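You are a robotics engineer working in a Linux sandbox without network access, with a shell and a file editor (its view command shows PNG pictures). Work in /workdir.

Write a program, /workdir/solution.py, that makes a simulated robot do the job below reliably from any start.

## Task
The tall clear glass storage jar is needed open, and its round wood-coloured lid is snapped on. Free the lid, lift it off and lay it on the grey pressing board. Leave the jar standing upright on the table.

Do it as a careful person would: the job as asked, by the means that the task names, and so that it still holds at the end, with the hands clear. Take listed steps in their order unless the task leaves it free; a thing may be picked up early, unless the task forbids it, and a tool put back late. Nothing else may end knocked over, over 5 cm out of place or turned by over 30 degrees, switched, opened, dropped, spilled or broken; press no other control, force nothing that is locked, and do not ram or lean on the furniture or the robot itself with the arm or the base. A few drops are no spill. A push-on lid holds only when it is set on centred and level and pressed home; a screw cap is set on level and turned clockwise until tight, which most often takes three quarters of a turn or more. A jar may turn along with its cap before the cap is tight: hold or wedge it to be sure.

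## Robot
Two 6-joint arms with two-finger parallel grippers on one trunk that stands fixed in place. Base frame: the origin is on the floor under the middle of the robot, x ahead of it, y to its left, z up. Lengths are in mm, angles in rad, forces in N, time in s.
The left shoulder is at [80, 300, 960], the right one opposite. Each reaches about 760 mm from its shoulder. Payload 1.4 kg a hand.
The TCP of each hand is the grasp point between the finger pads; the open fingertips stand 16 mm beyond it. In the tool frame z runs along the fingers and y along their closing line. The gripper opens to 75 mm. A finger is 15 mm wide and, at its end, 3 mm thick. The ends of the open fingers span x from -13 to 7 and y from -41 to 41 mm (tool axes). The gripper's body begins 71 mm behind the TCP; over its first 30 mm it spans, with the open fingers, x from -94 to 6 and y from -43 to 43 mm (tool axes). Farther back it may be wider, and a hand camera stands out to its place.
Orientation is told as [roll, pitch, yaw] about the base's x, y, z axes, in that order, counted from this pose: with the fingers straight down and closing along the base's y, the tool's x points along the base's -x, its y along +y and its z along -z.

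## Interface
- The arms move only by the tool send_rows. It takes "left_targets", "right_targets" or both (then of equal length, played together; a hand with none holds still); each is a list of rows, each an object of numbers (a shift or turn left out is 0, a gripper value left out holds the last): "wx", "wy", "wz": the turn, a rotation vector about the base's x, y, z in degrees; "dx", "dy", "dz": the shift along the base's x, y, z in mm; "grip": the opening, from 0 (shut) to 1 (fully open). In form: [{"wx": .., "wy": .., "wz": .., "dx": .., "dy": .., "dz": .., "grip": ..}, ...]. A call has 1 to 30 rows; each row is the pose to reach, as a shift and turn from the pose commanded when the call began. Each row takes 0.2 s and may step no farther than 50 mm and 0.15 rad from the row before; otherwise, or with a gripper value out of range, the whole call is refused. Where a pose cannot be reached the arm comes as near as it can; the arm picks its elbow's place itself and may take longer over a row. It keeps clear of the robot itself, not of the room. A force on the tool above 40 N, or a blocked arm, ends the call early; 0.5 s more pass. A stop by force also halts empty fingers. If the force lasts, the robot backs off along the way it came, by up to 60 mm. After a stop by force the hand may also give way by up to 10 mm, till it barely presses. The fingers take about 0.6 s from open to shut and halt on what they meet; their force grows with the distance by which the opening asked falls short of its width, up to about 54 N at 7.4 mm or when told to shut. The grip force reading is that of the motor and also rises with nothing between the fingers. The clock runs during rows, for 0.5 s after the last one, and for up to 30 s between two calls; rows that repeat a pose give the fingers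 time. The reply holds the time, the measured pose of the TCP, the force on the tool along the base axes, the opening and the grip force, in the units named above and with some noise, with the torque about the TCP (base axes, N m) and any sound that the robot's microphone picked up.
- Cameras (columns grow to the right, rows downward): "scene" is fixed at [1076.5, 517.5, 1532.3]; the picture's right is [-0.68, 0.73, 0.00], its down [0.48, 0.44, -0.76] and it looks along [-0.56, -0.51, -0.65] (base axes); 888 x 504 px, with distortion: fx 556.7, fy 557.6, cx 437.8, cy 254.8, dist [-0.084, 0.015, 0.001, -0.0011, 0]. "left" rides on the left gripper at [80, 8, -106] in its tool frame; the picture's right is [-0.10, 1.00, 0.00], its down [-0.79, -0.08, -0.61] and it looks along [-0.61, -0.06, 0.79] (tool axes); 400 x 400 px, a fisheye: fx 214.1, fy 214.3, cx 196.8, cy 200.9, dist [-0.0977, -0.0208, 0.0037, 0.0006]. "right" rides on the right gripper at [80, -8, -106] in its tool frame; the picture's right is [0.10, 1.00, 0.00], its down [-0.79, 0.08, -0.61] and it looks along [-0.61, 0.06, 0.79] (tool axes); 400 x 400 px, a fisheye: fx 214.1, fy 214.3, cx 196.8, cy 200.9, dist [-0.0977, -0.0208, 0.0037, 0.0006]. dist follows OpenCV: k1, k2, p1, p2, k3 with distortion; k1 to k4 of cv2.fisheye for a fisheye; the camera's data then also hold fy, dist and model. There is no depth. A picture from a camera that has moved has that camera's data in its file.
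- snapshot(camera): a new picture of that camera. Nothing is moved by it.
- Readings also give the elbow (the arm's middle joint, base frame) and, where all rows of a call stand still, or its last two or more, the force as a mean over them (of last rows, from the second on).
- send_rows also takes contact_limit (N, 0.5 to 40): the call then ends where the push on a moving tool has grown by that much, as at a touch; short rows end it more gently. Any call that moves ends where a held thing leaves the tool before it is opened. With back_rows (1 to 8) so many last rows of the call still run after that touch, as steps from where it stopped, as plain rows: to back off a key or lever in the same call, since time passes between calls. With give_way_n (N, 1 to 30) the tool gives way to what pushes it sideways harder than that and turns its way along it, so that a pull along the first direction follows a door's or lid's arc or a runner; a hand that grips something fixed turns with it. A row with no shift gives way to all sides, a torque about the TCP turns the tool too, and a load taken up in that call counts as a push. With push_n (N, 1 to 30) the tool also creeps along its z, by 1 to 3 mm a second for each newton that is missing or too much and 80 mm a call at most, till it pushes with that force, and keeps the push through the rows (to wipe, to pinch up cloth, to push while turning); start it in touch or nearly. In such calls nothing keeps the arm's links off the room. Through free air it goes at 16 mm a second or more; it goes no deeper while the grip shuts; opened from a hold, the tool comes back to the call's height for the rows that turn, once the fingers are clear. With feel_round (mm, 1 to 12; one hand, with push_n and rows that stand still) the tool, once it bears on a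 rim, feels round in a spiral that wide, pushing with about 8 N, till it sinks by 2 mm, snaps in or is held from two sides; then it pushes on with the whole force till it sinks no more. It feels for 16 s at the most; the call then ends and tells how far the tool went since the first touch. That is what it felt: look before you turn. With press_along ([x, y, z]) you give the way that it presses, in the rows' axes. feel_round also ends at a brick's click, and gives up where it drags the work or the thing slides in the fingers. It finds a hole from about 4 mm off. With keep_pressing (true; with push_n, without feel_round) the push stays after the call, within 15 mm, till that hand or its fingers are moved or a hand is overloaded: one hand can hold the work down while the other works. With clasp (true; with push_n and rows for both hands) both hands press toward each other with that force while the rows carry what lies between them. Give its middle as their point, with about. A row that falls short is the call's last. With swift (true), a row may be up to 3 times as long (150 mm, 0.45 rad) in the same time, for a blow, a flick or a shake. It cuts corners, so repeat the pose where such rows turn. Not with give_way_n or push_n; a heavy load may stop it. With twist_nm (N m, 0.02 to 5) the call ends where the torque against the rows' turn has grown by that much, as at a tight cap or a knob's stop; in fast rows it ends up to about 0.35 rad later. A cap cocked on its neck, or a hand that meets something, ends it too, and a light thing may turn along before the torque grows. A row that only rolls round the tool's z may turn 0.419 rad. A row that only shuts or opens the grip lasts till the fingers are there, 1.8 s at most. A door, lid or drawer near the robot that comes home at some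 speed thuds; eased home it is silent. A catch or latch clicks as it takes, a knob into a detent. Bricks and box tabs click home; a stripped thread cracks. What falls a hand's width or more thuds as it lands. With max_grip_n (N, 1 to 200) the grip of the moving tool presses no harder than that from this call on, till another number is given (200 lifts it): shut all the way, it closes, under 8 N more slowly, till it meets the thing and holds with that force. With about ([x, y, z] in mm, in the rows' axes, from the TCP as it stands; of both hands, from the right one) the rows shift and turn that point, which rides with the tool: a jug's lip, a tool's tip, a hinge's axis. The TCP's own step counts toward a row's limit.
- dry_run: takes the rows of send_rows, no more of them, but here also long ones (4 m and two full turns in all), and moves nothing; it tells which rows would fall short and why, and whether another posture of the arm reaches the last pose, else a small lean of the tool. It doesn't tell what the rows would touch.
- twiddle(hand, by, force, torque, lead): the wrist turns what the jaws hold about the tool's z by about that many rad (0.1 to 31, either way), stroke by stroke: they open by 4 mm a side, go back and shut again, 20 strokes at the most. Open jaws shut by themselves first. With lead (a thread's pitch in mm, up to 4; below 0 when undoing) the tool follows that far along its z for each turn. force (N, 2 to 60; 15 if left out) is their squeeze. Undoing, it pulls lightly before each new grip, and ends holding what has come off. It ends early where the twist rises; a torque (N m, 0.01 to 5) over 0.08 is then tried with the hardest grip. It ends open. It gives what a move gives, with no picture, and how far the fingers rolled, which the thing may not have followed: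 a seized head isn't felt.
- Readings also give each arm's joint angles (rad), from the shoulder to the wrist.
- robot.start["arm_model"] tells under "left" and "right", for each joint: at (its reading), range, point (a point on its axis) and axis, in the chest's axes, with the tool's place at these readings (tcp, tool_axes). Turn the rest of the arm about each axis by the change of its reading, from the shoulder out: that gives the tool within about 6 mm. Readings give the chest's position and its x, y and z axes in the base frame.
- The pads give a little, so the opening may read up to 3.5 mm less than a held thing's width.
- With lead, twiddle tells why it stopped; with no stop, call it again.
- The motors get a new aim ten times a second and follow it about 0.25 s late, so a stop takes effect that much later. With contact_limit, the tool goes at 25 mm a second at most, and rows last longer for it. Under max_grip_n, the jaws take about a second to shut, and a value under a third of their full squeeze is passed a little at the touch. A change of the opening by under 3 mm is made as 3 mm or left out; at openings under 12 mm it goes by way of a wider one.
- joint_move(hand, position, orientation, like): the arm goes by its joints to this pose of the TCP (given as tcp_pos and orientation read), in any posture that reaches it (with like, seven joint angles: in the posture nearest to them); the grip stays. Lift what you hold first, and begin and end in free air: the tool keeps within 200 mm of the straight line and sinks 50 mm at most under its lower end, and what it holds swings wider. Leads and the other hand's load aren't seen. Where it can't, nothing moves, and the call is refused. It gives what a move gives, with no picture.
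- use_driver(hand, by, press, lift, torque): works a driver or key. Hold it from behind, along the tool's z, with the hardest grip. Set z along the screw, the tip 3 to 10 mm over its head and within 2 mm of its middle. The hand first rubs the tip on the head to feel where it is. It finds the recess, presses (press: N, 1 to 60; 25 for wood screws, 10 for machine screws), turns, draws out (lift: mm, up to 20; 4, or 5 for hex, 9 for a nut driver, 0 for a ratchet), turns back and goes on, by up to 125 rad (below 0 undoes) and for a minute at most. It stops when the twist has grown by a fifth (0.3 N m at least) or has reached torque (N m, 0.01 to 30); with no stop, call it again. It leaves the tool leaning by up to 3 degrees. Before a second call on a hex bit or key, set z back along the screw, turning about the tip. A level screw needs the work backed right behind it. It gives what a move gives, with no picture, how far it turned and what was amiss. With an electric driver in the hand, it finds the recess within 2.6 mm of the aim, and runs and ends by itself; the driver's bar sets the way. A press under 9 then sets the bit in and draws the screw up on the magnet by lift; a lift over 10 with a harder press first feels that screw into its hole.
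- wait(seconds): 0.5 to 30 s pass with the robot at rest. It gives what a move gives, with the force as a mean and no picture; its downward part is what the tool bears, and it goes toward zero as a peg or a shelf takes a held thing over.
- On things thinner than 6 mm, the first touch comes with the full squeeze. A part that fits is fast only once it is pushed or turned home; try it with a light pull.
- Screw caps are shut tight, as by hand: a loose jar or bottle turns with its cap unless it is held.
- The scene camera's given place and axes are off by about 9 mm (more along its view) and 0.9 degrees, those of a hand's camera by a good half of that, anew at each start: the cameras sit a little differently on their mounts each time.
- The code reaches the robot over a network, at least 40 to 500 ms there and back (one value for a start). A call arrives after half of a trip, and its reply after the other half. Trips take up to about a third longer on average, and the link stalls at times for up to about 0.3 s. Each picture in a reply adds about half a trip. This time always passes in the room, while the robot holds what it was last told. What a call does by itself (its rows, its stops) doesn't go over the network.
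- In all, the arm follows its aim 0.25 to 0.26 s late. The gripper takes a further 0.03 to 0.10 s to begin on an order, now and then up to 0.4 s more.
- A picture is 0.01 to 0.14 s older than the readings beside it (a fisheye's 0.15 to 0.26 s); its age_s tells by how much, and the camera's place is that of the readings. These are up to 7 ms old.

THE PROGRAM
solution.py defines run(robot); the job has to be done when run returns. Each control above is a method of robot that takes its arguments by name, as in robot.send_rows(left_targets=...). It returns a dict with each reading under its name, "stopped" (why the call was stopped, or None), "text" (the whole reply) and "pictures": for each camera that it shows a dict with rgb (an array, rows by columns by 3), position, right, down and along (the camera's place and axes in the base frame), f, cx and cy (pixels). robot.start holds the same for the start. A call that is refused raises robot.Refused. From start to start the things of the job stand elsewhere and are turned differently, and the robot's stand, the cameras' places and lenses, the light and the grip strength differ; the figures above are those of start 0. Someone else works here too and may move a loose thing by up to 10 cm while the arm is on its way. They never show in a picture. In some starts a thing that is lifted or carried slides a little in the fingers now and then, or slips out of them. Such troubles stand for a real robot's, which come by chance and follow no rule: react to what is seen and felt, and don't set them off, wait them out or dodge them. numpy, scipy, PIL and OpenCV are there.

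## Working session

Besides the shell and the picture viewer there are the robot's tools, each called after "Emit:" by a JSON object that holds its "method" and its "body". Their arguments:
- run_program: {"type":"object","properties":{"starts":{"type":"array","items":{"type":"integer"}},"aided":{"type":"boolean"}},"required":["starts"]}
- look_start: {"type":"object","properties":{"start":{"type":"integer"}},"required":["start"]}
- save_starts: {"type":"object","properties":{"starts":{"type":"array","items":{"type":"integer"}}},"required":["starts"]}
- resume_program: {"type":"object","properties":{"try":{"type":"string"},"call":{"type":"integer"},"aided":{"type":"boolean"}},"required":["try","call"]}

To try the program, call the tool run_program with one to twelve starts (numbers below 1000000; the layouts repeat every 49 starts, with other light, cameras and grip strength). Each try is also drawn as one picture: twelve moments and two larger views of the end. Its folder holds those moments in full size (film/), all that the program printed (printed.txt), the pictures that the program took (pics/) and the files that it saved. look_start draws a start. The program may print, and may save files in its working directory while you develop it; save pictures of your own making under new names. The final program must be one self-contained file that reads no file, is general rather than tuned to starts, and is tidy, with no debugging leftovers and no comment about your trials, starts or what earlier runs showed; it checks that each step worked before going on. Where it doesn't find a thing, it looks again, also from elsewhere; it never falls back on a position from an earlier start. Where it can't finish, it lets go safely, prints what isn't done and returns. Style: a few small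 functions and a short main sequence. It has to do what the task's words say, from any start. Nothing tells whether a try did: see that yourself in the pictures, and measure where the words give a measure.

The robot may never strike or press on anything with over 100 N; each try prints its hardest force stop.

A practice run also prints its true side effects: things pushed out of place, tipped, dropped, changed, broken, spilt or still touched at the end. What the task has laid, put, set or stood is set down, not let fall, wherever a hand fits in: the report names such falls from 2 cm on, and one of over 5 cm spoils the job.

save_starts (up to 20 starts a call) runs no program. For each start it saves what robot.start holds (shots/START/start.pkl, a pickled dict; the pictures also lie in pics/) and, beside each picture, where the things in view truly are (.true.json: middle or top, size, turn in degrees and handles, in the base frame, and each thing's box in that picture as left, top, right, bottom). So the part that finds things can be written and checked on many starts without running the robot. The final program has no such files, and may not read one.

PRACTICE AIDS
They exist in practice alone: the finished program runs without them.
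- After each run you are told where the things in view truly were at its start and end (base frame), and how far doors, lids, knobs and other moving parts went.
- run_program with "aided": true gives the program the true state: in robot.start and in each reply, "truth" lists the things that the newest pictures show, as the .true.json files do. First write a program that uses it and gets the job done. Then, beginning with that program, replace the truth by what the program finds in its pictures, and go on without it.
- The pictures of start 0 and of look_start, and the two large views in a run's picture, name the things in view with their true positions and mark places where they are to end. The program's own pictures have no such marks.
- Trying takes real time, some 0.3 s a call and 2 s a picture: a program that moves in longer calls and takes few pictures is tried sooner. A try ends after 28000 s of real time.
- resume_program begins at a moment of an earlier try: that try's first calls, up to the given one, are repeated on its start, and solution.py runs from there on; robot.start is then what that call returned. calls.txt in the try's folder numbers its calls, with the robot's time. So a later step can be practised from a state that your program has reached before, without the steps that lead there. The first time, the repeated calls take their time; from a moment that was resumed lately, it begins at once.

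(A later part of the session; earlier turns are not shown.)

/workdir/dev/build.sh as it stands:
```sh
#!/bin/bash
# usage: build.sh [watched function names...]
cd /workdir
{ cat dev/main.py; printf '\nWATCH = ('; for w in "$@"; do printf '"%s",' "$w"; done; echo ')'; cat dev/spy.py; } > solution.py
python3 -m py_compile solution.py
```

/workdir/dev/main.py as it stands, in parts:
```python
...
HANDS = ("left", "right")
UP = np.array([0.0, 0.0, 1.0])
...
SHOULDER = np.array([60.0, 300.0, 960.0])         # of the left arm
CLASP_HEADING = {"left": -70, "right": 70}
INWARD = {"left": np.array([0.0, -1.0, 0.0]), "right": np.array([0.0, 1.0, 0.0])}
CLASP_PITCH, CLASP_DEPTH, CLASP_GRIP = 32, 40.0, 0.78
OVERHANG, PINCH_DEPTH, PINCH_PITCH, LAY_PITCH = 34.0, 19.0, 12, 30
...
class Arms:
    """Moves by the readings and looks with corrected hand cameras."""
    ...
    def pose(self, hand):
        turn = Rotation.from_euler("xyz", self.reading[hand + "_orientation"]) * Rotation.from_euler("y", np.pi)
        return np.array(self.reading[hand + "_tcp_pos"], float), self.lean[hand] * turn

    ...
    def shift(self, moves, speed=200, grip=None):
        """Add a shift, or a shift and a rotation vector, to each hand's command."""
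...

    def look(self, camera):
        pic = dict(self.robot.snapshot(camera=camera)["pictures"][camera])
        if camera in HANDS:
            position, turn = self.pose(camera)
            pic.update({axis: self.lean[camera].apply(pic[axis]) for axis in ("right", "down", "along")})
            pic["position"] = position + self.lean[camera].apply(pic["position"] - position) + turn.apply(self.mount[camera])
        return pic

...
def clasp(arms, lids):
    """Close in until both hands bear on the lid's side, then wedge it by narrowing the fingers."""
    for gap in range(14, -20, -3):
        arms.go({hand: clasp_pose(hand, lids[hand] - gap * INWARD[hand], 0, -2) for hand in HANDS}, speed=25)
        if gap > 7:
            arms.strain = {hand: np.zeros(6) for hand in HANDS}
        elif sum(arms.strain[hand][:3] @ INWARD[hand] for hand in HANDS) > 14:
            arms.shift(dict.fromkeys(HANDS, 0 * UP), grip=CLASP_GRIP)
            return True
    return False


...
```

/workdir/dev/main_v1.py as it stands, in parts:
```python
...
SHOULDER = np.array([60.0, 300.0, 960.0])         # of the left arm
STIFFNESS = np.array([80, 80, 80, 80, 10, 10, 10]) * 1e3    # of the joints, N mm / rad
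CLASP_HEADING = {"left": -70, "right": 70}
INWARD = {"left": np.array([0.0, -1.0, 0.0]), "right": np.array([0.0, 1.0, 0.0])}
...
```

Emit:
{"method": "run_program", "body": {"starts": [6,46,5], "aided": true}}

```text
start 6: the program ran to its end; ended at 44 s after 39 calls; force stops 0; side effects: none; picture: runs/013_start6/film.png
truly, at the start (base frame, mm): glass storage jar middle [441.0, 7.0, 832.0], turned 56.0 degrees; pressing board top [710.0, 110.0, 761.0], turned -90.0 degrees; lid middle [441.0, 7.0, 917.0], turned 56.0 degrees
truly, at the end (base frame, mm): glass storage jar middle [452.0, 11.0, 832.0], turned 64.0 degrees; pressing board top [710.0, 110.0, 761.0], turned -90.0 degrees; lid middle [452.0, 11.0, 917.0], turned 64.0 degrees; pressing board middle [710.0, 110.0, 756.0], turned -90.0 degrees
truly, parts that move: iron heat dial turns from 0 (shut) to 270 (open) degrees: 0 at the start, 0 to 0 on the way, 0 at the end
Traceback (most recent call last):
  File "solution.py", line 390, in run
    _run(spy)
    ~~~~^^^^^
  File "solution.py", line 337, in run
    lid = free_lid(arms, lid)
  File "solution.py", line 284, in free_lid
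    raise Unfinished("no pop")
<run_path>.Unfinished: no pop

start 46: the program ran to its end; ended at 47 s after 36 calls; force stops 0; side effects: none; picture: runs/013_start46/film.png
truly, at the start (base frame, mm): glass storage jar middle [547.0, -122.0, 832.0], turned 111.0 degrees; pressing board top [760.0, 160.0, 761.0], turned -90.0 degrees; lid middle [547.0, -122.0, 917.0], turned 111.0 degrees
truly, at the end (base frame, mm): glass storage jar middle [559.0, -116.0, 832.0], turned 108.0 degrees; pressing board top [760.0, 160.0, 761.0], turned -90.0 degrees; lid middle [559.0, -116.0, 917.0], turned 108.0 degrees; upper basket panel middle [764.0, -306.0, 822.0], its own corners [[646.0, -209.0, 789.0], [652.0, -413.0, 833.0], [885.0, -405.0, 839.0], [857.0, -258.0, 762.0]], 89% lying open; lower basket panel middle [764.0, -307.0, 821.0], its own corners [[646.0, -210.0, 789.0], [652.0, -414.0, 832.0], [885.0, -406.0, 837.0], [853.0, -264.0, 770.0]], 89% lying open; pressing board middle [760.0, 160.0, 756.0], turned -90.0 degrees
truly, parts that move: accessory drawer slides from 0 (shut) to 56 (open) mm: 0 at the start, 0 to 0 on the way, 0 at the end; presser foot slides from 0 (shut) to 9 (open) mm: 1 at the start, 1 to 1 on the way, 1 at the end
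Traceback (most recent call last):
  File "solution.py", line 390, in run
    _run(spy)
    ~~~~^^^^^
  File "solution.py", line 337, in run
    lid = free_lid(arms, lid)
  File "solution.py", line 284, in free_lid
    raise Unfinished("no pop")
<run_path>.Unfinished: no pop

start 5: the program ran to its end; ended at 51 s after 41 calls; force stops 0; side effects: none; picture: runs/013_start5/film.png
truly, at the start (base frame, mm): glass storage jar middle [575.0, 111.0, 832.0], turned 61.0 degrees; pressing board top [810.0, 160.0, 761.0], turned -90.0 degrees; lid middle [575.0, 111.0, 917.0], turned 61.0 degrees
truly, at the end (base frame, mm): glass storage jar middle [584.0, 111.0, 832.0], turned 63.0 degrees; pressing board top [810.0, 160.0, 761.0], turned -90.0 degrees; lid middle [584.0, 111.0, 917.0], turned 63.0 degrees; pressing board middle [810.0, 160.0, 756.0], turned -90.0 degrees; iron heat dial middle [825.0, 435.0, 835.0], turned to 0.0 degrees (shut 0.0, open 270.0); iron middle [810.0, 435.0, 832.0], turned 0.0 degrees; iron rest middle [810.0, 435.0, 753.0], turned -90.0 degrees
truly, parts that move: iron heat dial turns from 0 (shut) to 270 (open) degrees: 0 at the start, 0 to 0 on the way, 0 at the end
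Traceback (most recent call last):
  File "solution.py", line 390, in run
    _run(spy)
    ~~~~^^^^^
  File "solution.py", line 337, in run
    lid = free_lid(arms, lid)
  File "solution.py", line 284, in free_lid
    raise Unfinished("no pop")
<run_path>.Unfinished: no pop
```

```bash
cd /workdir; sed -n '13,60p' runs/013_start6/trace.txt | sed 's/free_lid>//'; echo; sed -n '13,60p' runs/013_start46/trace.txt| sed 's/free_lid>//'
```

```text
10 line_up SNAP left gla[441 7 832] t0 lid[441 7 917] t0
        lid (array([439.9,   5.7, 921.1]), array([0.2, 0.4]))
11 line_up SNAP right gla[441 7 832] t0 lid[441 7 917] t0
        lid (array([444.7,  12.9, 920.2]), array([ 0.6, -1.1]))
12 line_up>go t13 | l d[5.8 -22.4 -82.2] p[414.6 70.8 939.6] F[-1 2 1] T[0 -4 -1] w75 | r d[4.9 21.6 -87.8] p[419.3 -55.2 939.3] F[1 -1 2] T[-2 3 2] w75
13 line_up>go t14 | l d[2 0.7 -4.5] p[414.7 71.7 931.4] F[-3 1 0] T[-3 2 2] w75 | r d[-0.6 1 -7.2] p[418.4 -53.9 930 ] F[1 -1 2] T[2 3 4] w75
14 line_up>go t15 | l d[1.9 -0.2 3.7] p[418.5 70.7 936.4] F[1 -1 2] T[5 1 6] w75 | r d[0.3 -0.3 2.1] p[418.7 -54 929.6] F[2 1 1] T[-3 2 3] w75
15 line_up SNAP left gla[441 7 832] t0 lid[441 7 917] t0
        lid (array([442.7,   4. , 922.4]), array([ 0., -0.]))
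16 line_up SNAP right gla[441 7 832] t0 lid[441 7 917] t0
        lid (array([443. ,  16.1, 920.1]), array([0. , 0.1]))
17 clasp>go t18 | l d[7.4 -6.4 -2.6] p[425.3 66 932.9] F[-3 1 -1] T[0 -6 -3] w75 | r d[7.4 9.8 2 ] p[422 -46.5 928.7] F[-3 -2 0] T[-1 0 2] w75
18 clasp>go t19 | l d[0.6 -4.7 0.9] p[425.6 61.7 935 ] F[-3 1 -1] T[-3 -3 -5] w75 | r d[4.1 5.3 2.9] p[427.5 -40.5 932.2] F[-4 -2 -2] T[4 -1 4] w75
19 clasp>go t20 | l d[0.3 -3.4 -1.2] p[425 59.5 933.5] F[-3 1 0] T[1 0 -6] w75 | r d[-1.4 2.3 -0.6] p[426.2 -38.5 931 ] F[-3 -2 1] T[0 1 6] w75
20 clasp>go t21 | l d[0.9 -4.2 0.3] p[426.9 54.4 934.2] F[2 0 1] T[2 7 -8] w75 | r d[-0.1 3.3 0.6] p[425.5 -36 931.3] F[-4 -2 1] T[0 2 4] w75
21 clasp>go t22 | l d[-1 -2.1 -0.4] p[426.5 52.5 933.3] F[-3 2 1] T[0 -1 -4] w75 | r d[0.6 3.8 0.3] p[426.7 -33.1 931.6] F[-4 -3 -1] T[6 -4 6] w75
22 clasp>go t24 | l d[-0.6 -3.2 0.5] p[426.5 51.5 933.3] F[-3 2 0] T[-2 -7 -4] w75 | r d[-0.6 3.9 0 ] p[426.8 -32 930.5] F[-3 -3 1] T[4 -3 8] w75
23 clasp>go t25 | l d[-0.6 -5.2 0.5] p[427.7 51.2 932.5] F[-3 4 0] T[-2 -4 -2] w75 | r d[-0.7 5.8 1.1] p[427.9 -30.8 930.1] F[-5 -6 0] T[8 5 4] w75
24 clasp t27 | l d[0 0 0] p[430.8 57.3 928.9] F[-4 4 0] T[-2 -1 6] w58 | r d[0 0 0] p[432.2 -37.2 926 ] F[-2 -6 0] T[7 6 -8] w58 => gla[453 10 832] t0 lid[453 10 917] t0
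26 carry t28 | l d[0 0 7] p[430 57.6 929.8] F[0 4 -2] T[-6 -6 8] w58 | r d[0 0 7] p[432.1 -36.7 928.3] F[-1 -5 -1] T[1 -3 -9] w58
27 carry t30 | l d[0.5 -0.4 7.7] p[430.4 57.5 932.9] F[0 4 -2] T[-1 -4 4] w58 | r d[0.5 -0.4 6.3] p[431.8 -36.8 930.7] F[0 -4 -3] T[0 -5 -14] w58
28 carry t31 | l d[0.6 -0.4 7.4] p[430.4 57.5 936.1] F[1 3 -2] T[5 -6 9] w58 | r d[0.6 -0.4 6.6] p[432.4 -36.2 936.2] F[-1 -4 -2] T[-12 10 -15] w58
29 carry t32 | l d[0.4 -0.7 8.5] p[428.7 45.7 953.4] F[-1 0 -3] T[10 -4 5] w58 | r d[0.4 -0.7 5.5] p[428.6 -25.6 948.3] F[0 0 -3] T[-8 2 -10] w58
30 carry t34 | l d[3.3 -0.1 5.9] p[431.6 43 962.4] F[1 -1 -3] T[3 -8 5] w58 | r d[3.3 -0.1 8.1] p[432.3 -23.4 958.9] F[0 1 -3] T[-2 -4 -8] w58
31 carry t35 | l d[-0.1 0.2 6.7] p[431.8 42.9 968.6] F[-1 0 -2] T[-1 -9 1] w58 | r d[-0.1 0.2 7.3] p[432.7 -22.2 965.9] F[0 0 -2] T[6 -4 0] w58
32 carry t36 | l d[-0.4 -0.4 7.1] p[431.2 43 975.5] F[0 0 -2] T[2 -7 4] w58 | r d[-0.4 -0.4 6.9] p[431.6 -23.1 972.4] F[0 1 -2] T[0 -5 -7] w58
33 carry t38 | l d[0.5 0 6.9] p[431.8 42.7 982.4] F[0 0 -2] T[2 -8 2] w58 | r d[0.5 0 7.1] p[432 -23 979.7] F[0 0 -3] T[1 -7 -3] w58
34 unclasp t40 | l d[3.2 -0.5 -9.5] p[432 42.3 982.3] F[-1 2 0] T[3 2 0] w58 | r d[1.5 0.5 -7.9] p[431.8 -22 980.2] F[-2 -2 -1] T[-1 -4 3] w58 => gla[452 11 832] t0 lid[452 11 917] t0
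36 unclasp t41 | l d[0 0 0] p[432 42.2 982.3] F[-3 2 0] T[1 0 -2] w75 | r d[0 0 0] p[431.9 -21.5 980.2] F[-2 -2 0] T[2 -3 -2] w75 => gla[452 11 832] t0 lid[452 11 917] t0
38 unclasp t44 | l d[-3.1 28.2 10 ] p[432.9 66.4 989.7] F[2 -2 0] T[-1 -2 4] w75 | r d[-3.1 -28.2 10 ] p[432.8 -46.4 988.8] F[4 3 0] T[0 0 -8] w75 => gla[452 11 832] t0 lid[452 11 917] t0

10 line_up>go t13 | l d[-2 2.5 -7.5] p[528.5 -57.8 923.7] F[2 -2 3] T[3 3 -10] w75 | r d[-2.8 0.3 -4.6] p[520.4 -185.7 932 ] F[1 0 0] T[4 7 8] w75
11 line_up>go t15 | l d[-1.2 1.4 -1.8] p[526.6 -56.3 920.6] F[2 -1 1] T[1 1 -6] w75 | r d[0.9 0.2 3.5] p[520.9 -184.6 932.2] F[2 -1 0] T[3 7 3] w75
12 line_up SNAP left gla[547 -122 832] t0 lid[547 -122 917] t0
        lid (array([ 551.2, -122.5,  910. ]), array([ 0., -0.]))
13 line_up SNAP right gla[547 -122 832] t0 lid[547 -122 917] t0
        lid (array([ 545.7, -113. ,  924.8]), array([0., 0.]))
14 clasp>go t17 | l d[7.8 -5.9 0.9] p[533.6 -60.6 918.3] F[-4 2 0] T[6 -4 -2] w75 | r d[8 11.3 4.1] p[527 -174.5 938.8] F[-5 0 0] T[1 2 3] w75
15 clasp>go t19 | l d[0.8 -4.6 3.2] p[532.4 -65.1 919.4] F[-6 5 0] T[2 -1 -3] w75 | r d[1.9 4.2 -2.5] p[528.2 -170.7 938.3] F[-4 0 0] T[3 7 4] w75
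16 clasp>go t20 | l d[2 -3.1 2.1] p[534.1 -68.7 922.7] F[-5 3 0] T[-3 -4 -5] w75 | r d[0.7 3.4 -2 ] p[528.3 -167.2 935.5] F[-5 0 0] T[4 3 2] w75
17 clasp>go t21 | l d[0.3 -2.5 -1.2] p[534.7 -70.4 920.5] F[-4 4 0] T[-4 -3 1] w75 | r d[0.6 2.9 0.8] p[528.8 -165.9 935.8] F[-5 -1 -1] T[8 -3 9] w75
18 clasp>go t23 | l d[-0.3 -3.8 1 ] p[536 -73.1 921 ] F[-5 4 -1] T[0 0 -3] w75 | r d[0.1 4.6 0.5] p[530.2 -162.9 937.1] F[-2 -2 1] T[8 5 9] w75
19 clasp>go t24 | l d[-1.6 -4.1 0.5] p[537.4 -73.9 921.1] F[-6 6 0] T[-5 -8 -6] w75 | r d[-1.3 4.6 -0.8] p[531.4 -161.9 936.8] F[2 -4 2] T[5 11 4] w75
20 clasp>go t25 | l d[-3 -6.3 0.4] p[538.9 -74.2 921.7] F[-7 6 -1] T[-6 -12 4] w75 | r d[-2.5 6.6 -0.5] p[532.6 -161 934.9] F[-1 -4 1] T[7 6 4] w75
21 clasp t27 | l d[0 0 0] p[540.6 -67.6 917.3] F[-6 6 0] T[2 -8 7] w59 | r d[0 0 0] p[534.9 -166.7 931.9] F[-2 -4 1] T[9 4 -13] w59 => gla[560 -118 832] t0 lid[560 -118 917] t0
23 carry t29 | l d[0 0 7] p[539.2 -67.1 918.1] F[-6 6 -2] T[-7 -7 4] w59 | r d[0 0 7] p[534.2 -166.4 932.9] F[-3 -3 -1] T[-1 -2 -13] w59
24 carry t31 | l d[1.2 -0.4 7.1] p[539.3 -67.2 923 ] F[-5 6 -1] T[4 -4 8] w59 | r d[1.2 -0.4 6.9] p[534.7 -165.4 938.4] F[1 -4 -1] T[-3 1 -12] w59
25 carry t32 | l d[1 -0.9 7.4] p[533.1 -82.8 936.9] F[-4 3 0] T[14 6 3] w58 | r d[1 -0.9 6.6] p[534.8 -159.3 946.8] F[4 -3 0] T[0 6 -4] w59
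26 carry t34 | l d[4.2 3.9 4.7] p[537.2 -84.6 948.1] F[-4 3 -1] T[-1 -4 5] w58 | r d[4.2 3.9 9.3] p[536.7 -147.7 960.2] F[-2 0 -2] T[-9 -10 -6] w58
27 carry t36 | l d[1.1 -1 5.7] p[538.9 -85.5 954.7] F[-6 2 -1] T[-3 -1 3] w58 | r d[1.1 -1 8.3] p[535.7 -147.3 966.3] F[-3 1 -2] T[-4 -10 -5] w58
28 carry t37 | l d[0.8 -0.7 5.5] p[538.9 -85.7 959.3] F[-5 2 -2] T[-1 -7 8] w58 | r d[0.8 -0.7 8.5] p[537.4 -147.7 975.3] F[0 0 0] T[-4 -2 -11] w58
29 carry t38 | l d[-0 -0.4 7.7] p[539 -86.4 966.4] F[-5 3 -1] T[-1 -9 3] w58 | r d[-0 -0.4 6.3] p[536.6 -148.1 978.8] F[-1 1 -1] T[-6 -7 -4] w58
30 carry t40 | l d[0.4 0.1 5.9] p[539.8 -86.5 973.6] F[-5 3 -2] T[-1 -8 6] w58 | r d[0.4 0.1 8.1] p[537.4 -147.8 986.2] F[-2 0 -2] T[-2 1 -6] w58
31 unclasp t42 | l d[1.8 -1.6 -0.7] p[540.3 -86.8 974.1] F[-5 2 -1] T[6 -4 0] w58 | r d[3.7 0.2 -10.2] p[539.3 -147.1 987.2] F[-3 0 0] T[-2 4 -1] w58 => gla[559 -116 832] t0 lid[559 -116 917] t0
33 unclasp t44 | l d[0 0 0] p[540.5 -87.2 974.3] F[-2 1 0] T[2 3 0] w75 | r d[0 0 0] p[540.2 -146.9 987.6] F[0 0 1] T[-1 4 1] w75 => gla[559 -116 832] t0 lid[559 -116 917] t0
35 unclasp t46 | l d[-3.1 28.2 10 ] p[539.2 -62.4 974.1] F[0 0 -1] T[-9 -1 3] w75 | r d[-3.1 -28.2 10 ] p[536.9 -173.7 991.1] F[-6 2 -3] T[-6 -3 -7] w75 => gla[559 -116 832] t0 lid[559 -116 917] t0
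```

```bash
cd /workdir; cat > dev/x2.py <<'E'

WATCH = ('ex2',)
STIFFNESS = np.array([80, 80, 80, 80, 10, 10, 10]) * 1e3
def give(self, hand, force, where):
    model = self.robot.start["arm_model"][hand]
    turn, origin, axes, points = Rotation.identity(), np.array(self.reading["chest position"]), [], []
    for angle, at, point, axis in zip(self.reading[hand + "_joint angles"], model["at"], model["point"], model["axis"]):
        axes.append(turn.apply(axis))
        points.append(origin + turn.apply(point))
        turn = turn * Rotation.from_rotvec(np.multiply(axis, angle - at))
        origin = points[-1] - turn.apply(point)
    bend = np.cross(axes, where - points) @ force / STIFFNESS
    return np.r_[bend @ np.cross(axes, self.pose(hand)[0] - points), np.degrees(bend @ axes)]
def mean(arms):
    r = arms.robot.wait(seconds=1)
    print([np.round(r[h + '_mean force'], 1) for h in HANDS], [round(r[h + '_tcp_pos'][2], 1) for h in HANDS], arms.popped)
def ex2(arms, m):
    arms.shift(m, speed=25)
def ex(arms):
    mean(arms)
    ex2(arms, {h: give(arms, h, 7 * INWARD[h], arms.point(h)) for h in HANDS})
    mean(arms)
    for _ in range(9):
        ex2(arms, {h: give(arms, h, 0.8 * UP, arms.point(h)) for h in HANDS})
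        mean(arms)
def run(robot):
    ex(Arms(robot))
E
cat dev/main.py dev/x2.py dev/spy.py > solution.py
```

```text
(no output)
```

Emit:
{"method": "resume_program", "body": {"try": "013_start6", "call": 24, "aided": true}}

```text
start 6: the program ran to its end; ended at 65 s after 31 calls; force stops 0; side effects: jar/cap is still touched; picture: runs/014_start6/film.png
truly, at the start (base frame, mm): glass storage jar middle [441.0, 7.0, 832.0], turned 56.0 degrees; pressing board top [710.0, 110.0, 761.0], turned -90.0 degrees; lid middle [441.0, 7.0, 917.0], turned 56.0 degrees
truly, at the end (base frame, mm): glass storage jar middle [462.0, 11.0, 832.0], turned 63.0 degrees; pressing board top [710.0, 110.0, 761.0], turned -90.0 degrees; lid middle [493.0, 12.0, 950.0], turned 64.0 degrees; pressing board middle [710.0, 110.0, 756.0], turned -90.0 degrees; upper basket panel middle [714.0, -356.0, 822.0], its own corners [[596.0, -259.0, 789.0], [602.0, -463.0, 833.0], [835.0, -455.0, 839.0], [807.0, -308.0, 762.0]], 89% lying open; lower basket panel middle [714.0, -357.0, 821.0], its own corners [[596.0, -260.0, 789.0], [602.0, -464.0, 832.0], [835.0, -456.0, 837.0], [803.0, -314.0, 770.0]], 89% lying open; iron heat dial middle [725.0, 385.0, 835.0], turned to 0.0 degrees (shut 0.0, open 270.0); iron middle [710.0, 385.0, 832.0], turned 0.0 degrees
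truly, parts that move: iron heat dial turns from 0 (shut) to 270 (open) degrees: 0 at the start, 0 to 0 on the way, 0 at the end
[array([-3.1,  5.3,  0.2]), array([-1.9, -5.8,  0.2])] [928.9, 926.2] False
[array([-3.8, 12.7,  1.8]), array([ -3.2, -13.1,   0.5])] [929.7, 927.1] False
[array([-2.6, 12.2,  1.4]), array([ -3.8, -12.5,   0.2])] [930.3, 927.4] False
[array([-4.2, 12.4, -0.5]), array([ -4.5, -13.2,  -1.2])] [930.4, 927.2] False
[array([-4. , 11.9, -1.2]), array([ -4.3, -13.1,  -1.3])] [930.3, 928.1] False
[array([-2.7, 12.1, -0.7]), array([ -3.8, -12.8,  -1. ])] [935.7, 933.0] True
[array([-3.2, 13. , -1.2]), array([ -3.6, -13.4,  -0.8])] [939.6, 937.2] True
[array([-2.2, 12.6, -1.1]), array([ -1.4, -12.2,  -1. ])] [945.1, 945.0] True
[array([-2.4, 13.2, -1.6]), array([ -2.6, -13.4,  -1.3])] [949.9, 948.6] True
[array([-1.3, 13.4, -1.5]), array([ -2. , -13. ,  -1.2])] [954.7, 954.5] True
[array([-1.7, 13.7, -1.7]), array([ -1.2, -13.3,  -1.7])] [960.3, 958.5] True
```

```bash
cd /workdir; grep ex2 runs/014_start6/trace.txt
```

```text
2 ex>ex2 t31 | l d[-7.3 -26.7 16.1] p[431.4 54.9 929.7] F[-4 12 2] T[1 -3 20] w59 | r d[-6.4 28.4 17.7] p[432.8 -34.5 927.1] F[-5 -13 -1] T[9 5 -18] w59 => gla[454 10 832] t0 lid[455 10 917] t0
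5 ex>ex2 t34 | l d[2.5 -1.8 5.1] p[433.1 54.5 930.3] F[-2 12 1] T[4 5 20] w59 | r d[2.6 2 5.2] p[434.2 -34.6 927.4] F[-4 -13 0] T[1 0 -25] w59 => gla[455 10 833] t1 lid[456 10 918] t1
8 ex>ex2 t38 | l d[2.5 -1.8 5.1] p[434.5 55 930.4] F[-4 12 -1] T[-5 2 22] w59 | r d[2.6 1.9 5.2] p[435.7 -33.9 927.2] F[-5 -12 -2] T[-1 2 -22] w59 => gla[458 11 832] t0 lid[458 11 917] t0
11 ex>ex2 t41 | l d[2.5 -1.8 5.1] p[436 55.3 930.3] F[-4 12 -1] T[2 -1 23] w59 | r d[2.6 2 5.2] p[437.3 -33.4 928 ] F[-4 -12 -2] T[0 5 -22] w59 => gla[459 11 832] t0 lid[459 11 917] t0
14 ex>ex2 t45 | l d[2.6 -1.8 5.2] p[441.5 54.4 935.5] F[-2 12 -1] T[10 6 25] w59 | r d[2.6 1.9 5.3] p[443.3 -33.4 932.8] F[-4 -11 -1] T[-8 5 -30] w59 !! heard: pop => gla[462 11 832] t0 lid[466 11 923] t0
17 ex>ex2 t48 | l d[2.6 -1.8 5.3] p[445.6 54.4 939.3] F[-3 13 -2] T[2 18 24] w59 | r d[2.6 1.9 5.5] p[447.2 -33.1 936.9] F[-4 -14 0] T[-8 14 -26] w59 => gla[462 11 832] t0 lid[470 11 927] t1
20 ex>ex2 t52 | l d[2.6 -1.7 5.5] p[453.3 55.6 944.9] F[-3 13 -1] T[1 10 31] w59 | r d[2.6 1.9 5.6] p[454.8 -31 944.8] F[-1 -12 -1] T[-6 12 -33] w59 => gla[462 11 832] t0 lid[478 13 934] t4
23 ex>ex2 t56 | l d[2.6 -1.7 5.7] p[457.3 55.3 949.6] F[-3 14 -2] T[0 15 26] w59 | r d[2.6 1.9 5.9] p[458.7 -30.7 948.2] F[-2 -14 0] T[-5 16 -18] w59 => gla[462 11 832] t0 lid[483 13 939] t5
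26 ex>ex2 t59 | l d[2.6 -1.7 5.8] p[462.5 55.3 954.4] F[-1 13 0] T[4 13 30] w59 | r d[2.6 1.8 6 ] p[464 -30 954.3] F[-1 -13 0] T[-1 11 -34] w59 => gla[462 11 832] t0 lid[488 13 945] t6
29 ex>ex2 t63 | l d[2.6 -1.6 6 ] p[467.1 54.8 960 ] F[-2 13 -3] T[3 11 29] w59 | r d[2.6 1.8 6.2] p[468.5 -30.4 958.2] F[-2 -13 -1] T[-7 14 -35] w59 => gla[462 11 832] t0 lid[493 12 950] t7
```

```bash
cd /workdir; cat > dev/x3.py <<'E'

WATCH = ('ex2',)
def ex2(arms, m, n=5, **kw):
    rows = [dict(zip(('dx','dy','dz'), (np.array(m, float) * s).tolist())) for s in [*np.linspace(0, 1, n + 1)[1:], 1]]
    arms.reading = arms.robot.send_rows(left_targets=rows, right_targets=rows, **kw)
def ex(arms):
    c = dict(clasp=True, push_n=8)
    ex2(arms, [0, 0, 0], 8, **c)
    ex2(arms, [0, 0, 0], 8, **c)
    ex2(arms, [0, 0, 10], **c)
    ex2(arms, [0, 0, 10], **c)
    ex2(arms, [0, 0, 12], **c)
    ex2(arms, [-33, 0, 0], 10, **c)
    ex2(arms, [0, 0, -15], **c)
    ex2(arms, [0, 0, 0])
    ex2(arms, [0, 0, 0], 10, clasp=True, push_n=1)
def run(robot):
    ex(Arms(robot))
E
cat dev/main.py dev/x3.py dev/spy.py > solution.py
```

```text
(no output)
```

Emit:
{"method": "resume_program", "body": {"try": "013_start6", "call": 24, "aided": true}}

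```text
start 6: the program ran to its end; ended at 51 s after 18 calls; force stops 0; side effects: jar/cap is still touched; picture: runs/015_start6/film.png
truly, at the start (base frame, mm): glass storage jar middle [441.0, 7.0, 832.0], turned 56.0 degrees; pressing board top [710.0, 110.0, 761.0], turned -90.0 degrees; lid middle [441.0, 7.0, 917.0], turned 56.0 degrees
truly, at the end (base frame, mm): glass storage jar middle [457.0, 13.0, 832.0], turned 71.0 degrees; pressing board top [710.0, 110.0, 761.0], turned -90.0 degrees; lid middle [405.0, 10.0, 928.0], turned 65.0 degrees; pressing board middle [710.0, 110.0, 756.0], turned -90.0 degrees
truly, parts that move: iron heat dial turns from 0 (shut) to 270 (open) degrees: 0 at the start, 0 to 0 on the way, 0 at the end
```

```bash
cd /workdir; cat runs/015_start6/trace.txt
```

```text
1 ex>ex2 t29 | l d[0 0 0] p[433.1 55.8 927.7] F[-5 9 1] T[-5 -12 0] w59 | r d[0 0 0] p[434.5 -35.7 923.4] F[-3 -9 -1] T[11 -9 0] w59 => gla[455 10 833] t1 lid[456 10 918] t1
3 ex>ex2 t32 | l d[0 0 0] p[434.9 54.5 927.8] F[-5 10 2] T[-8 -12 0] w59 | r d[0 0 0] p[435.7 -35.5 922.4] F[-5 -11 0] T[12 -8 -2] w59 => gla[456 9 833] t2 lid[459 9 918] t2
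5 ex>ex2 t34 | l d[0 0 10] p[432.9 52.7 928.4] F[-3 8 -1] T[-11 -14 2] w59 | r d[0 0 10] p[433.9 -36.1 922.2] F[-3 -10 -2] T[3 -9 -3] w59 => gla[456 8 833] t1 lid[457 8 918] t1
7 ex>ex2 t37 | l d[0 0 10] p[432 53.1 931 ] F[-1 9 -2] T[-10 -7 9] w59 | r d[0 0 10] p[434.5 -34.5 927.8] F[-2 -11 -2] T[7 -10 -6] w59 !! heard: pop => gla[454 8 832] t0 lid[457 9 922] t5
9 ex>ex2 t39 | l d[0 0 12] p[432.9 54.5 934.6] F[-2 10 -3] T[-6 -4 12] w59 | r d[0 0 12] p[435.9 -31.8 936.3] F[0 -10 -2] T[9 -11 -11] w59 => gla[455 8 832] t0 lid[458 12 928] t8
11 ex>ex2 t42 | l d[-33 0 0] p[384.5 53.8 938.6] F[5 10 1] T[8 -4 0] w59 | r d[-33 0 0] p[386.1 -30.7 941 ] F[5 -9 1] T[1 5 1] w59 => gla[456 13 832] t0 lid[409 12 932] t7
13 ex>ex2 t45 | l d[0 0 -15] p[386.9 50.3 926.4] F[0 10 4] T[6 -12 32] w59 | r d[0 0 -15] p[387.6 -30.2 924.3] F[-1 -12 2] T[-8 -10 -27] w59 => gla[457 13 832] t0 lid[412 11 927] t0
15 ex>ex2 t47 | l d[0 0 0] p[387 50.2 926.3] F[-1 11 4] T[5 -2 24] w59 | r d[0 0 0] p[387.7 -30.1 924.3] F[0 -11 4] T[-6 0 -27] w59 => gla[457 13 832] t0 lid[412 11 927] t0
17 ex>ex2 t50 | l d[0 0 0] p[380.1 50.4 930.2] F[1 8 -5] T[-5 -15 25] w59 | r d[0 0 0] p[381.5 -30.9 927.9] F[0 -10 -3] T[-3 -23 -34] w59 => gla[457 13 832] t0 lid[405 10 928] t2
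```

```bash
cd /workdir; python3 - <<'E'
s=open('dev/main.py').read()
s=s.replace('''    def look(self, camera):''','''    def give(self, hand, force):
        """The change of command that bends a hand's soft joints until its fingertips push with a force."""
        model = self.robot.start["arm_model"][hand]
        turn, origin, axes, points = Rotation.identity(), np.array(self.reading["chest position"]), [], []
        for angle, at, point, axis in zip(self.reading[hand + "_joint angles"], model["at"], model["point"], model["axis"]):
            axes.append(turn.apply(axis))
            points.append(origin + turn.apply(point))
            turn = turn * Rotation.from_rotvec(np.multiply(axis, angle - at))
            origin = points[-1] - turn.apply(point)
        bend = np.cross(axes, self.point(hand) - points) @ force / STIFFNESS
        return np.r_[bend @ np.cross(axes, self.pose(hand)[0] - points), np.degrees(bend @ axes)]

    def look(self, camera):''')
s=s.replace('CLASP_HEADING = ','STIFFNESS = np.array([80, 80, 80, 80, 10, 10, 10]) * 1e3    # of the joints, N mm / rad\nCLASP_HEADING = ')
s=s.replace('CLASP_PITCH, CLASP_DEPTH, CLASP_GRIP = 32, 40.0, 0.78','CLASP_PITCH, CLASP_DEPTH, CLASP_GRIP, SQUEEZE = 32, 40.0, 0.8, 6.0')
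s=s.replace('gap * INWARD[hand], 0, -2)','gap * INWARD[hand], 0, 0.5)')
s=s.replace('''grip=CLASP_GRIP)
''','''grip=CLASP_GRIP)
            arms.shift({hand: arms.give(hand, SQUEEZE * INWARD[hand]) for hand in HANDS}, speed=25)
''')
open('dev/main.py','w').write(s)
E
dev/build.sh clasp unclasp take_lid 'take_lid>go' lay_lid 'lay_lid>go' touch_down
```

```text
(no output)
```

Emit:
{"method": "run_program", "body": {"starts": [6,46,5], "aided": true}}

```text
start 6: the program ran to its end; ended at 47 s after 41 calls; force stops 0; side effects: none; picture: runs/016_start6/film.png
truly, at the start (base frame, mm): glass storage jar middle [441.0, 7.0, 832.0], turned 56.0 degrees; pressing board top [710.0, 110.0, 761.0], turned -90.0 degrees; lid middle [441.0, 7.0, 917.0], turned 56.0 degrees
truly, at the end (base frame, mm): glass storage jar middle [458.0, 4.0, 832.0], turned 59.0 degrees; pressing board top [710.0, 110.0, 761.0], turned -90.0 degrees; lid middle [458.0, 4.0, 917.0], turned 59.0 degrees; pressing board middle [710.0, 110.0, 756.0], turned -90.0 degrees; upper basket panel middle [714.0, -356.0, 822.0], its own corners [[596.0, -259.0, 789.0], [602.0, -463.0, 833.0], [835.0, -455.0, 839.0], [807.0, -308.0, 762.0]], 89% lying open; lower basket panel middle [714.0, -357.0, 821.0], its own corners [[596.0, -260.0, 789.0], [602.0, -464.0, 832.0], [835.0, -456.0, 837.0], [803.0, -314.0, 770.0]], 89% lying open; iron heat dial middle [725.0, 385.0, 835.0], turned to 0.0 degrees (shut 0.0, open 270.0)
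truly, parts that move: iron heat dial turns from 0 (shut) to 270 (open) degrees: 0 at the start, 0 to 0 on the way, 0 at the end
Traceback (most recent call last):
  File "solution.py", line 404, in run
    _run(spy)
    ~~~~^^^^^
  File "solution.py", line 351, in run
    lid = free_lid(arms, lid)
  File "solution.py", line 298, in free_lid
    raise Unfinished("no pop")
<run_path>.Unfinished: no pop

start 46: the program ran to its end; ended at 16 s after 13 calls; force stops 0; side effects: none; picture: runs/016_start46/film.png
truly, at the start (base frame, mm): glass storage jar middle [547.0, -122.0, 832.0], turned 111.0 degrees; pressing board top [760.0, 160.0, 761.0], turned -90.0 degrees; lid middle [547.0, -122.0, 917.0], turned 111.0 degrees
truly, at the end (base frame, mm): glass storage jar middle [547.0, -122.0, 832.0], turned 111.0 degrees; pressing board top [760.0, 160.0, 761.0], turned -90.0 degrees; lid middle [547.0, -122.0, 917.0], turned 111.0 degrees; upper basket panel middle [764.0, -306.0, 822.0], its own corners [[646.0, -209.0, 789.0], [652.0, -413.0, 833.0], [885.0, -405.0, 839.0], [857.0, -258.0, 762.0]], 89% lying open; lower basket panel middle [764.0, -307.0, 821.0], its own corners [[646.0, -210.0, 789.0], [652.0, -414.0, 832.0], [885.0, -406.0, 837.0], [853.0, -264.0, 770.0]], 89% lying open; accessory drawer middle [686.0, -417.0, 778.0], slid to 0.0 (shut 0.0, open 56.0); presser foot middle [805.0, -399.0, 852.0], slid to 1.0 (shut 0.0, open 9.0); pressing board middle [760.0, 160.0, 756.0], turned -90.0 degrees; basket base panel middle [928.0, -238.0, 751.0], its own corners [[871.0, -353.0, 750.0], [1051.0, -270.0, 751.0], [986.0, -125.0, 751.0], [805.0, -208.0, 750.0]], 100% lying open
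truly, parts that move: accessory drawer slides from 0 (shut) to 56 (open) mm: 0 at the start, 0 to 0 on the way, 0 at the end; presser foot slides from 0 (shut) to 9 (open) mm: 1 at the start, 1 to 1 on the way, 1 at the end
Traceback (most recent call last):
  File "solution.py", line 404, in run
    _run(spy)
    ~~~~^^^^^
  File "solution.py", line 351, in run
    lid = free_lid(arms, lid)
  File "solution.py", line 289, in free_lid
    raise Unfinished("lost")
<run_path>.Unfinished: lost

start 5: the program ran to its end; ended at 87 s after 64 calls; force stops 0; side effects: none; picture: runs/016_start5/film.png
truly, at the start (base frame, mm): glass storage jar middle [575.0, 111.0, 832.0], turned 61.0 degrees; pressing board top [810.0, 160.0, 761.0], turned -90.0 degrees; lid middle [575.0, 111.0, 917.0], turned 61.0 degrees
truly, at the end (base frame, mm): glass storage jar middle [610.0, 124.0, 832.0], turned 59.0 degrees; pressing board top [810.0, 160.0, 761.0], turned -90.0 degrees; lid middle [610.0, 124.0, 917.0], turned 59.0 degrees; pressing board middle [810.0, 160.0, 756.0], turned -90.0 degrees
truly, parts that move: iron heat dial turns from 0 (shut) to 270 (open) degrees: 0 at the start, 0 to 0 on the way, 0 at the end
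Traceback (most recent call last):
  File "solution.py", line 404, in run
    _run(spy)
    ~~~~^^^^^
  File "solution.py", line 355, in run
    raise Unfinished("not held")
<run_path>.Unfinished: not held
```

```bash
cd /workdir; sed -n '19,36p' runs/016_start6/trace.txt | sed 's/free_lid>//'; echo; sed -n '5,60p' runs/016_start46/trace.txt| sed 's/free_lid>//' | cut -c1-150; echo;  sed -n '22,70p' runs/016_start5/trace.txt| sed 's/free_lid>//'
```

```text
14 line_up SNAP left gla[441 7 832] t0 lid[441 7 917] t0
        lid (array([441.3,   1.5, 921.8]), array([ 0., -0.]))
15 line_up SNAP right gla[441 7 832] t0 lid[441 7 917] t0
        lid (array([442.8,  12.8, 920.2]), array([0., 0.]))
16 clasp>go t17 | l d[8.3 -9.9 2 ] p[422.3 63 932.6] F[-3 2 0] T[0 1 -5] w75 | r d[7.2 7.3 2.4] p[424.1 -47.4 930.5] F[-3 -1 -1] T[5 -4 7] w75
17 clasp>go t18 | l d[2.1 -4.2 3.2] p[424.9 58.6 934.3] F[-4 3 -1] T[4 6 -3] w75 | r d[1.8 2.9 3.7] p[425.8 -45.2 933.4] F[-3 -3 -1] T[2 -8 3] w75
18 clasp>go t19 | l d[-0.5 -2.8 1.5] p[425.1 55.6 936.2] F[-5 3 -2] T[-6 -5 -11] w75 | r d[0.1 3.7 0.8] p[426.6 -41.2 935.9] F[-1 -1 2] T[1 -1 8] w75
19 clasp>go t20 | l d[-0.7 -2.8 -0.4] p[424.6 53 936.3] F[-2 1 -1] T[0 -3 -4] w75 | r d[-0.7 2.7 -1.7] p[425.3 -39.1 933.3] F[-2 -2 -1] T[3 0 1] w75
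20 clasp>go t21 | l d[-0.2 -3.2 -0.5] p[425.8 50.2 938.5] F[-1 1 0] T[1 1 -3] w75 | r d[0.6 3.6 0.9] p[424.6 -36.3 932.5] F[-3 -2 0] T[2 -1 8] w75
21 clasp>go t22 | l d[-1.4 -3.4 -2.7] p[425.3 48.5 934.8] F[-3 2 1] T[-2 0 -8] w75 | r d[1.3 3.8 1.7] p[426.4 -34.1 934.2] F[-4 -3 0] T[4 2 -1] w75
22 clasp>go t24 | l d[-0.9 -4.7 1 ] p[426 47.5 935.6] F[-3 5 0] T[-13 -5 -1] w75 | r d[-0.5 4.6 0 ] p[426.9 -33.6 934.4] F[-1 -4 3] T[3 6 12] w75
23 clasp>go t25 | l d[-1.6 -6.7 0.2] p[426.5 46.8 935.5] F[-3 7 2] T[-10 -1 -15] w75 | r d[-1 7.1 -0.2] p[427.2 -32.6 934.3] F[-2 -8 4] T[8 10 12] w75
24 clasp t27 | l d[0 0 0] p[435.4 56.2 934.6] F[1 0 0] T[2 2 5] w59 | r d[0 0 0] p[436.8 -38.1 937.6] F[-4 -3 0] T[-1 1 -6] w61 STOPPED stopped in row 1 (left hand): the held thing left the tool; the commanded pose is now the measured one !! stopped in row 1 (left hand): the held thing left the tool; the commanded pose is now the measured one => gla[458 8 832] t0 lid[458 8 917] t0
26 clasp t29 | l d[-6.5 -23.6 13.9] p[435.4 52 938 ] F[-1 6 2] T[18 6 23] w59 | r d[-6.1 24.6 14.9] p[438.1 -33.5 942.2] F[-2 -7 1] T[-14 0 -16] w61 => gla[458 8 832] t0 lid[458 8 917] t0
28 carry t31 | l d[0 0 7] p[430.6 37.3 948.2] F[0 1 -1] T[12 5 12] w59 | r d[0 0 7] p[428.2 -16 951.9] F[0 -1 -1] T[-12 1 -6] w61
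29 carry t33 | l d[7.8 -1.5 6.8] p[435.8 31.2 963.2] F[-3 2 -1] T[-2 0 0] w58 | r d[7.8 -1.5 7.2] p[436.1 -13.3 967 ] F[-5 -1 -1] T[-2 -12 -3] w61
30 carry t34 | l d[1.2 0.3 6.8] p[437.2 31.2 968.4] F[-4 1 -1] T[1 -4 9] w59 | r d[1.2 0.3 7.2] p[437.3 -13.8 971.7] F[-4 -1 -1] T[2 -5 1] w61
31 carry t35 | l d[-0.1 0.6 6.5] p[437.4 31.4 970.9] F[-2 0 -2] T[0 -6 5] w59 | r d[-0.1 0.6 7.5] p[437.7 -13.7 975.2] F[-2 -1 -2] T[-3 -2 -8] w61

5 SNAP scene gla[547 -122 832] t0 lid[547 -122 917] t0
        lid (array([ 548.6, -124.9,  952.9]), array([0., 0.]))
6 line_up>go t9 | l d[226.2 -334.7 -30.1] p[517.3 -31.1 1022.4] F[-7 4 -3] T[5 10 4] w75 | r d[223.2 85.5 -26.9] p[512.7 -213.6 1021.8] F[-5 2 -3] T[-
7 line_up SNAP left gla[547 -122 832] t0 lid[547 -122 917] t0
        lid (array([ 549.9, -122.6,  907.3]), array([-0.3,  0.8]))
8 line_up SNAP right gla[547 -122 832] t0 lid[547 -122 917] t0
        lid (array([ 551.4, -117.5,  925.7]), array([ 0.9, -3.4]))
9 line_up>go t12 | l d[10.1 -24.8 -101.7] p[529.9 -58.4 926.6] F[0 0 2] T[4 2 -6] w75 | r d[9 28.5 -86.2] p[525.1 -185.2 941.7] F[3 -2 2] T[4 3 9] w75
10 line_up>go t13 | l d[-2.5 2.5 -5.9] p[528 -56.8 922 ] F[1 -1 2] T[-4 -7 -1] w75 | r d[-3.4 0.1 -6.1] p[520.9 -185.5 930.4] F[1 -1 -1] T[1 5 2] w75
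11 line_up>go t15 | l d[-0.6 0.9 -1.3] p[526.5 -56.5 918.9] F[4 -2 0] T[-2 5 -3] w75 | r d[0.8 0.4 5.2] p[520.5 -185.3 930.8] F[6 -1 0] T[-4 12 -1] w7
12 line_up SNAP left gla[547 -122 832] t0 lid[547 -122 917] t0
        lid (array([ 552. , -123.8,  909.9]), array([ 0. , -0.1]))
13 line_up SNAP right gla[547 -122 832] t0 lid[547 -122 917] t0
        lid (array([547.7, -93.3, 925.6]), array([0., 0.]))

16 line_up SNAP right gla[575 111 832] t0 lid[575 111 917] t0
        lid (array([574.2, 116.9, 924.8]), array([0. , 0.1]))
17 clasp>go t19 | l d[6.2 -7.9 3.1] p[554.7 168.9 947.6] F[-7 0 -2] T[2 -5 -3] w75 | r d[8.9 10.5 4.6] p[558.9 55.9 942 ] F[-7 -2 -2] T[0 -4 -1] w75
18 clasp>go t21 | l d[-1.7 -2.6 -2.8] p[554.1 166.7 946.9] F[-2 1 1] T[-1 2 -3] w75 | r d[-1.6 3.7 -3.3] p[556.8 59.6 941.6] F[-4 -2 1] T[1 1 9] w75
19 clasp>go t22 | l d[-1.1 -3.4 -2.1] p[553.5 163.1 944.8] F[4 1 2] T[-1 6 -2] w75 | r d[0.5 3 -2.9] p[555.6 62.9 938.1] F[-4 -4 -1] T[0 2 6] w75
20 clasp>go t23 | l d[-0.5 -2.8 0 ] p[552.7 161.6 940.5] F[2 2 1] T[0 3 -4] w75 | r d[1.7 2.7 0.6] p[556.7 65.4 936 ] F[-7 -4 0] T[1 -11 4] w75
21 clasp>go t25 | l d[0.3 -4.3 4.3] p[551 156 940.7] F[1 1 -1] T[0 2 -8] w75 | r d[0.6 3.2 2.7] p[556 67.5 936.2] F[-5 -3 0] T[5 -4 3] w75
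22 clasp>go t26 | l d[2 -1.7 4.1] p[553.8 156.1 942 ] F[0 0 -1] T[-2 2 2] w75 | r d[1.3 4.1 2.5] p[557.7 69.7 937.8] F[-3 -3 0] T[0 -1 7] w75
23 clasp>go t28 | l d[-0.8 -4.8 2.8] p[555.6 156.5 941.5] F[2 2 0] T[-5 3 -5] w75 | r d[-0.4 4.9 0.9] p[558.9 72.4 938.5] F[-9 -5 -1] T[1 -9 -4] w75
24 clasp>go t29 | l d[-2.6 -8.2 3.3] p[556.2 155.6 942.4] F[3 2 -2] T[-10 -6 1] w75 | r d[-1.6 5.2 0.2] p[559.2 73 938.9] F[-7 -6 -1] T[5 -9 9] w75
25 clasp t31 | l d[0 0 0] p[561.2 162.7 943 ] F[1 4 0] T[4 -7 10] w60 | r d[0 0 0] p[562.7 69.8 939.5] F[-3 -4 1] T[-5 8 -4] w60 !! heard: pop => gla[586 120 832] t0 lid[587 117 917] t0
27 clasp t34 | l d[-10.5 -30.5 8 ] p[560.8 159.3 943.6] F[-3 10 0] T[-7 -5 26] w60 | r d[-13.5 31.5 15.2] p[563.4 75 944.2] F[-4 -10 2] T[-9 7 -13] w60 => gla[586 120 832] t0 lid[588 117 917] t0
29 carry t37 | l d[0 0 7] p[556.4 143.9 948.5] F[0 1 -1] T[9 4 10] w60 | r d[0 0 7] p[552.4 93.2 952.7] F[2 1 0] T[-9 2 -5] w60 STOPPED stopped in row 3 (left hand): the held thing left the tool; the commanded pose is now the measured one !! stopped in row 3 (left hand): the held thing left the tool; the commanded pose is now the measured one
30 carry t38 | l d[8 -1.5 15.1] p[563.6 142.2 969.6] F[-6 0 -1] T[7 -10 7] w60 | r d[8 -1.5 11.3] p[559 94.4 970.3] F[-8 -3 -1] T[2 -10 -4] w60
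31 carry t40 | l d[1 -1.3 -6.2] p[564.4 141.6 965.9] F[1 2 2] T[8 4 6] w60 | r d[1 -1.3 -6.5] p[560.3 93.5 968.2] F[-6 -3 1] T[-3 -2 -10] w60
32 carry t41 | l d[-0.1 -0.6 -2.4] p[564.2 139 965.8] F[0 1 3] T[9 1 8] w60 | r d[-0.1 -0.6 -4.4] p[560.2 93.2 965.5] F[0 0 2] T[-7 6 -7] w60
33 carry t43 | l d[-11.2 0.1 -2.4] p[555.6 136.6 955.7] F[5 0 2] T[11 3 7] w60 | r d[-11.2 0.1 -1.7] p[551.7 92 948.4] F[8 3 1] T[-2 3 -2] w60 !! heard: snap
34 carry t45 | l d[-13.8 1.1 7.6] p[540.6 137.5 960.7] F[6 1 0] T[5 -3 1] w60 | r d[-13.8 1.1 15.5] p[537.2 92.7 959.9] F[9 4 0] T[-1 0 7] w60
35 carry t46 | l d[-10.2 -0.5 2.7] p[528.9 137.3 961.1] F[6 2 1] T[-2 -2 0] w60 | r d[-10.2 -0.5 4.1] p[526.2 92.7 964.4] F[10 6 2] T[-5 6 4] w60
36 carry t48 | l d[1.2 -0.4 -7.7] p[529.3 137.7 957.4] F[2 1 -1] T[0 6 -5] w60 | r d[1.2 -0.4 -10.4] p[527.7 92.7 961.7] F[4 3 2] T[-5 1 1] w60
37 carry t50 | l d[0.2 -0.7 -4 ] p[530.7 138.5 955.8] F[1 2 0] T[1 2 -4] w60 | r d[0.2 -0.7 -7.8] p[529.5 93.1 959.4] F[6 3 3] T[-4 4 3] w60
38 carry t51 | l d[-1.6 -1.3 -2.4] p[531.9 135.7 955.5] F[3 1 2] T[15 0 4] w60 | r d[-1.6 -1.3 -5.6] p[526.8 91.3 948.1] F[5 2 0] T[-3 6 3] w60
39 unclasp t54 | l d[16.9 30.2 -19.1] p[549 156.2 952.6] F[-5 -1 2] T[-4 -6 -1] w60 | r d[9.4 -18.2 -13.7] p[538.6 78.2 946.6] F[0 -1 0] T[1 -3 2] w60 => gla[586 123 832] t0 lid[586 123 917] t0
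41 unclasp t56 | l d[0 0 0] p[549.1 156.6 952.3] F[-5 0 1] T[-6 -11 -4] w75 | r d[0 0 0] p[539.2 77.4 946.3] F[0 1 1] T[3 -10 3] w75 => gla[586 123 832] t0 lid[586 123 917] t0
43 unclasp t58 | l d[-3.1 28.2 10 ] p[538.2 189.3 941.1] F[-3 -1 -2] T[1 -1 5] w75 | r d[-3.1 -28.2 10 ] p[533.4 47 941.2] F[5 3 0] T[-2 -4 -7] w75 => gla[586 123 832] t0 lid[586 123 917] t0
45 free_lid t60 | l d[0 0 100] p[540.6 189.1 1034.1] F[1 -1 -2] T[6 -7 3] w75 | r d[0 0 100] p[531.1 45.1 1046.7] F[-2 -1 -2] T[3 -5 -2] w75
46 park t62 | l d[0 0 0] p[540.7 189.2 1034.3] F[1 0 -2] T[5 -5 6] w75 | r d[0 0 0] p[531.2 45.1 1046.7] F[-3 -1 -2] T[3 -2 -1] w75
47 park>go t65 | l d[-249.7 110.8 12 ] p[292.3 300.7 1054.9] F[3 1 3] T[-5 0 -7] w75 | r d[-240.2 -345.1 -0.4] p[294.6 -299.2 1045.6] F[1 1 0] T[5 -5 0] w75
48 SNAP scene gla[586 123 832] t0 lid[586 123 917] t0
49 take_lid>line_up>go t69 | l d[137.8 -203.2 -25.8] p[428.7 99.7 1034 ] F[0 1 2] T[3 -1 4] w75
50 take_lid>line_up SNAP left gla[586 123 832] t0 lid[586 123 917] t0
        lid (array([571.8, 111.1, 921.2]), array([-0.3,  5.1]))
51 take_lid>line_up>go t71 | l d[45 -4.3 -8.3] p[471.1 91.7 1021.3] F[-3 3 -1] T[-4 2 -5] w75
52 take_lid>line_up SNAP left gla[586 123 832] t0 lid[586 123 917] t0
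        lid (array([582.3, 117. , 933.3]), array([ 0.6, -0.2]))
53 take_lid>line_up>go t74 | l d[22.3 9.1 -90.5] p[497 98.4 936 ] F[-1 -1 3] T[1 6 -1] w75
54 take_lid>line_up>go t75 | l d[-3.6 2.4 -5.2] p[493.4 101.4 928.7] F[1 -2 2] T[-3 6 -4] w75
55 take_lid>line_up>go t76 | l d[0 -0.6 2.1] p[493 101.7 929.1] F[0 0 2] T[7 7 -6] w75
56 take_lid>line_up SNAP left gla[586 123 832] t0 lid[586 123 917] t0
        lid (array([577.7, 117.7, 932.2]), array([0., 0.]))
57 take_lid>go t79 | l d[39.9 5.1 1.3] p[528.9 109 932.6] F[-4 1 1] T[-5 -3 8] w75 => gla[595 124 832] t0 lid[595 124 917] t0
59 take_lid>go t81 | l d[4 -2.2 -2.2] p[532.6 107.4 932.2] F[-5 2 3] T[-9 -4 7] w75 => gla[598 124 832] t0 lid[598 124 917] t0
61 take_lid t83 | l d[0 0 0] p[536.7 105.6 946.2] F[-3 1 3] T[2 -7 -3] w0 => gla[610 124 832] t0 lid[611 124 917] t0
63 take_lid t86 | l d[0 0 70] p[534.4 108 989.1] F[1 -1 -4] T[-5 -9 2] w0 => gla[610 124 832] t0 lid[610 124 917] t0
```

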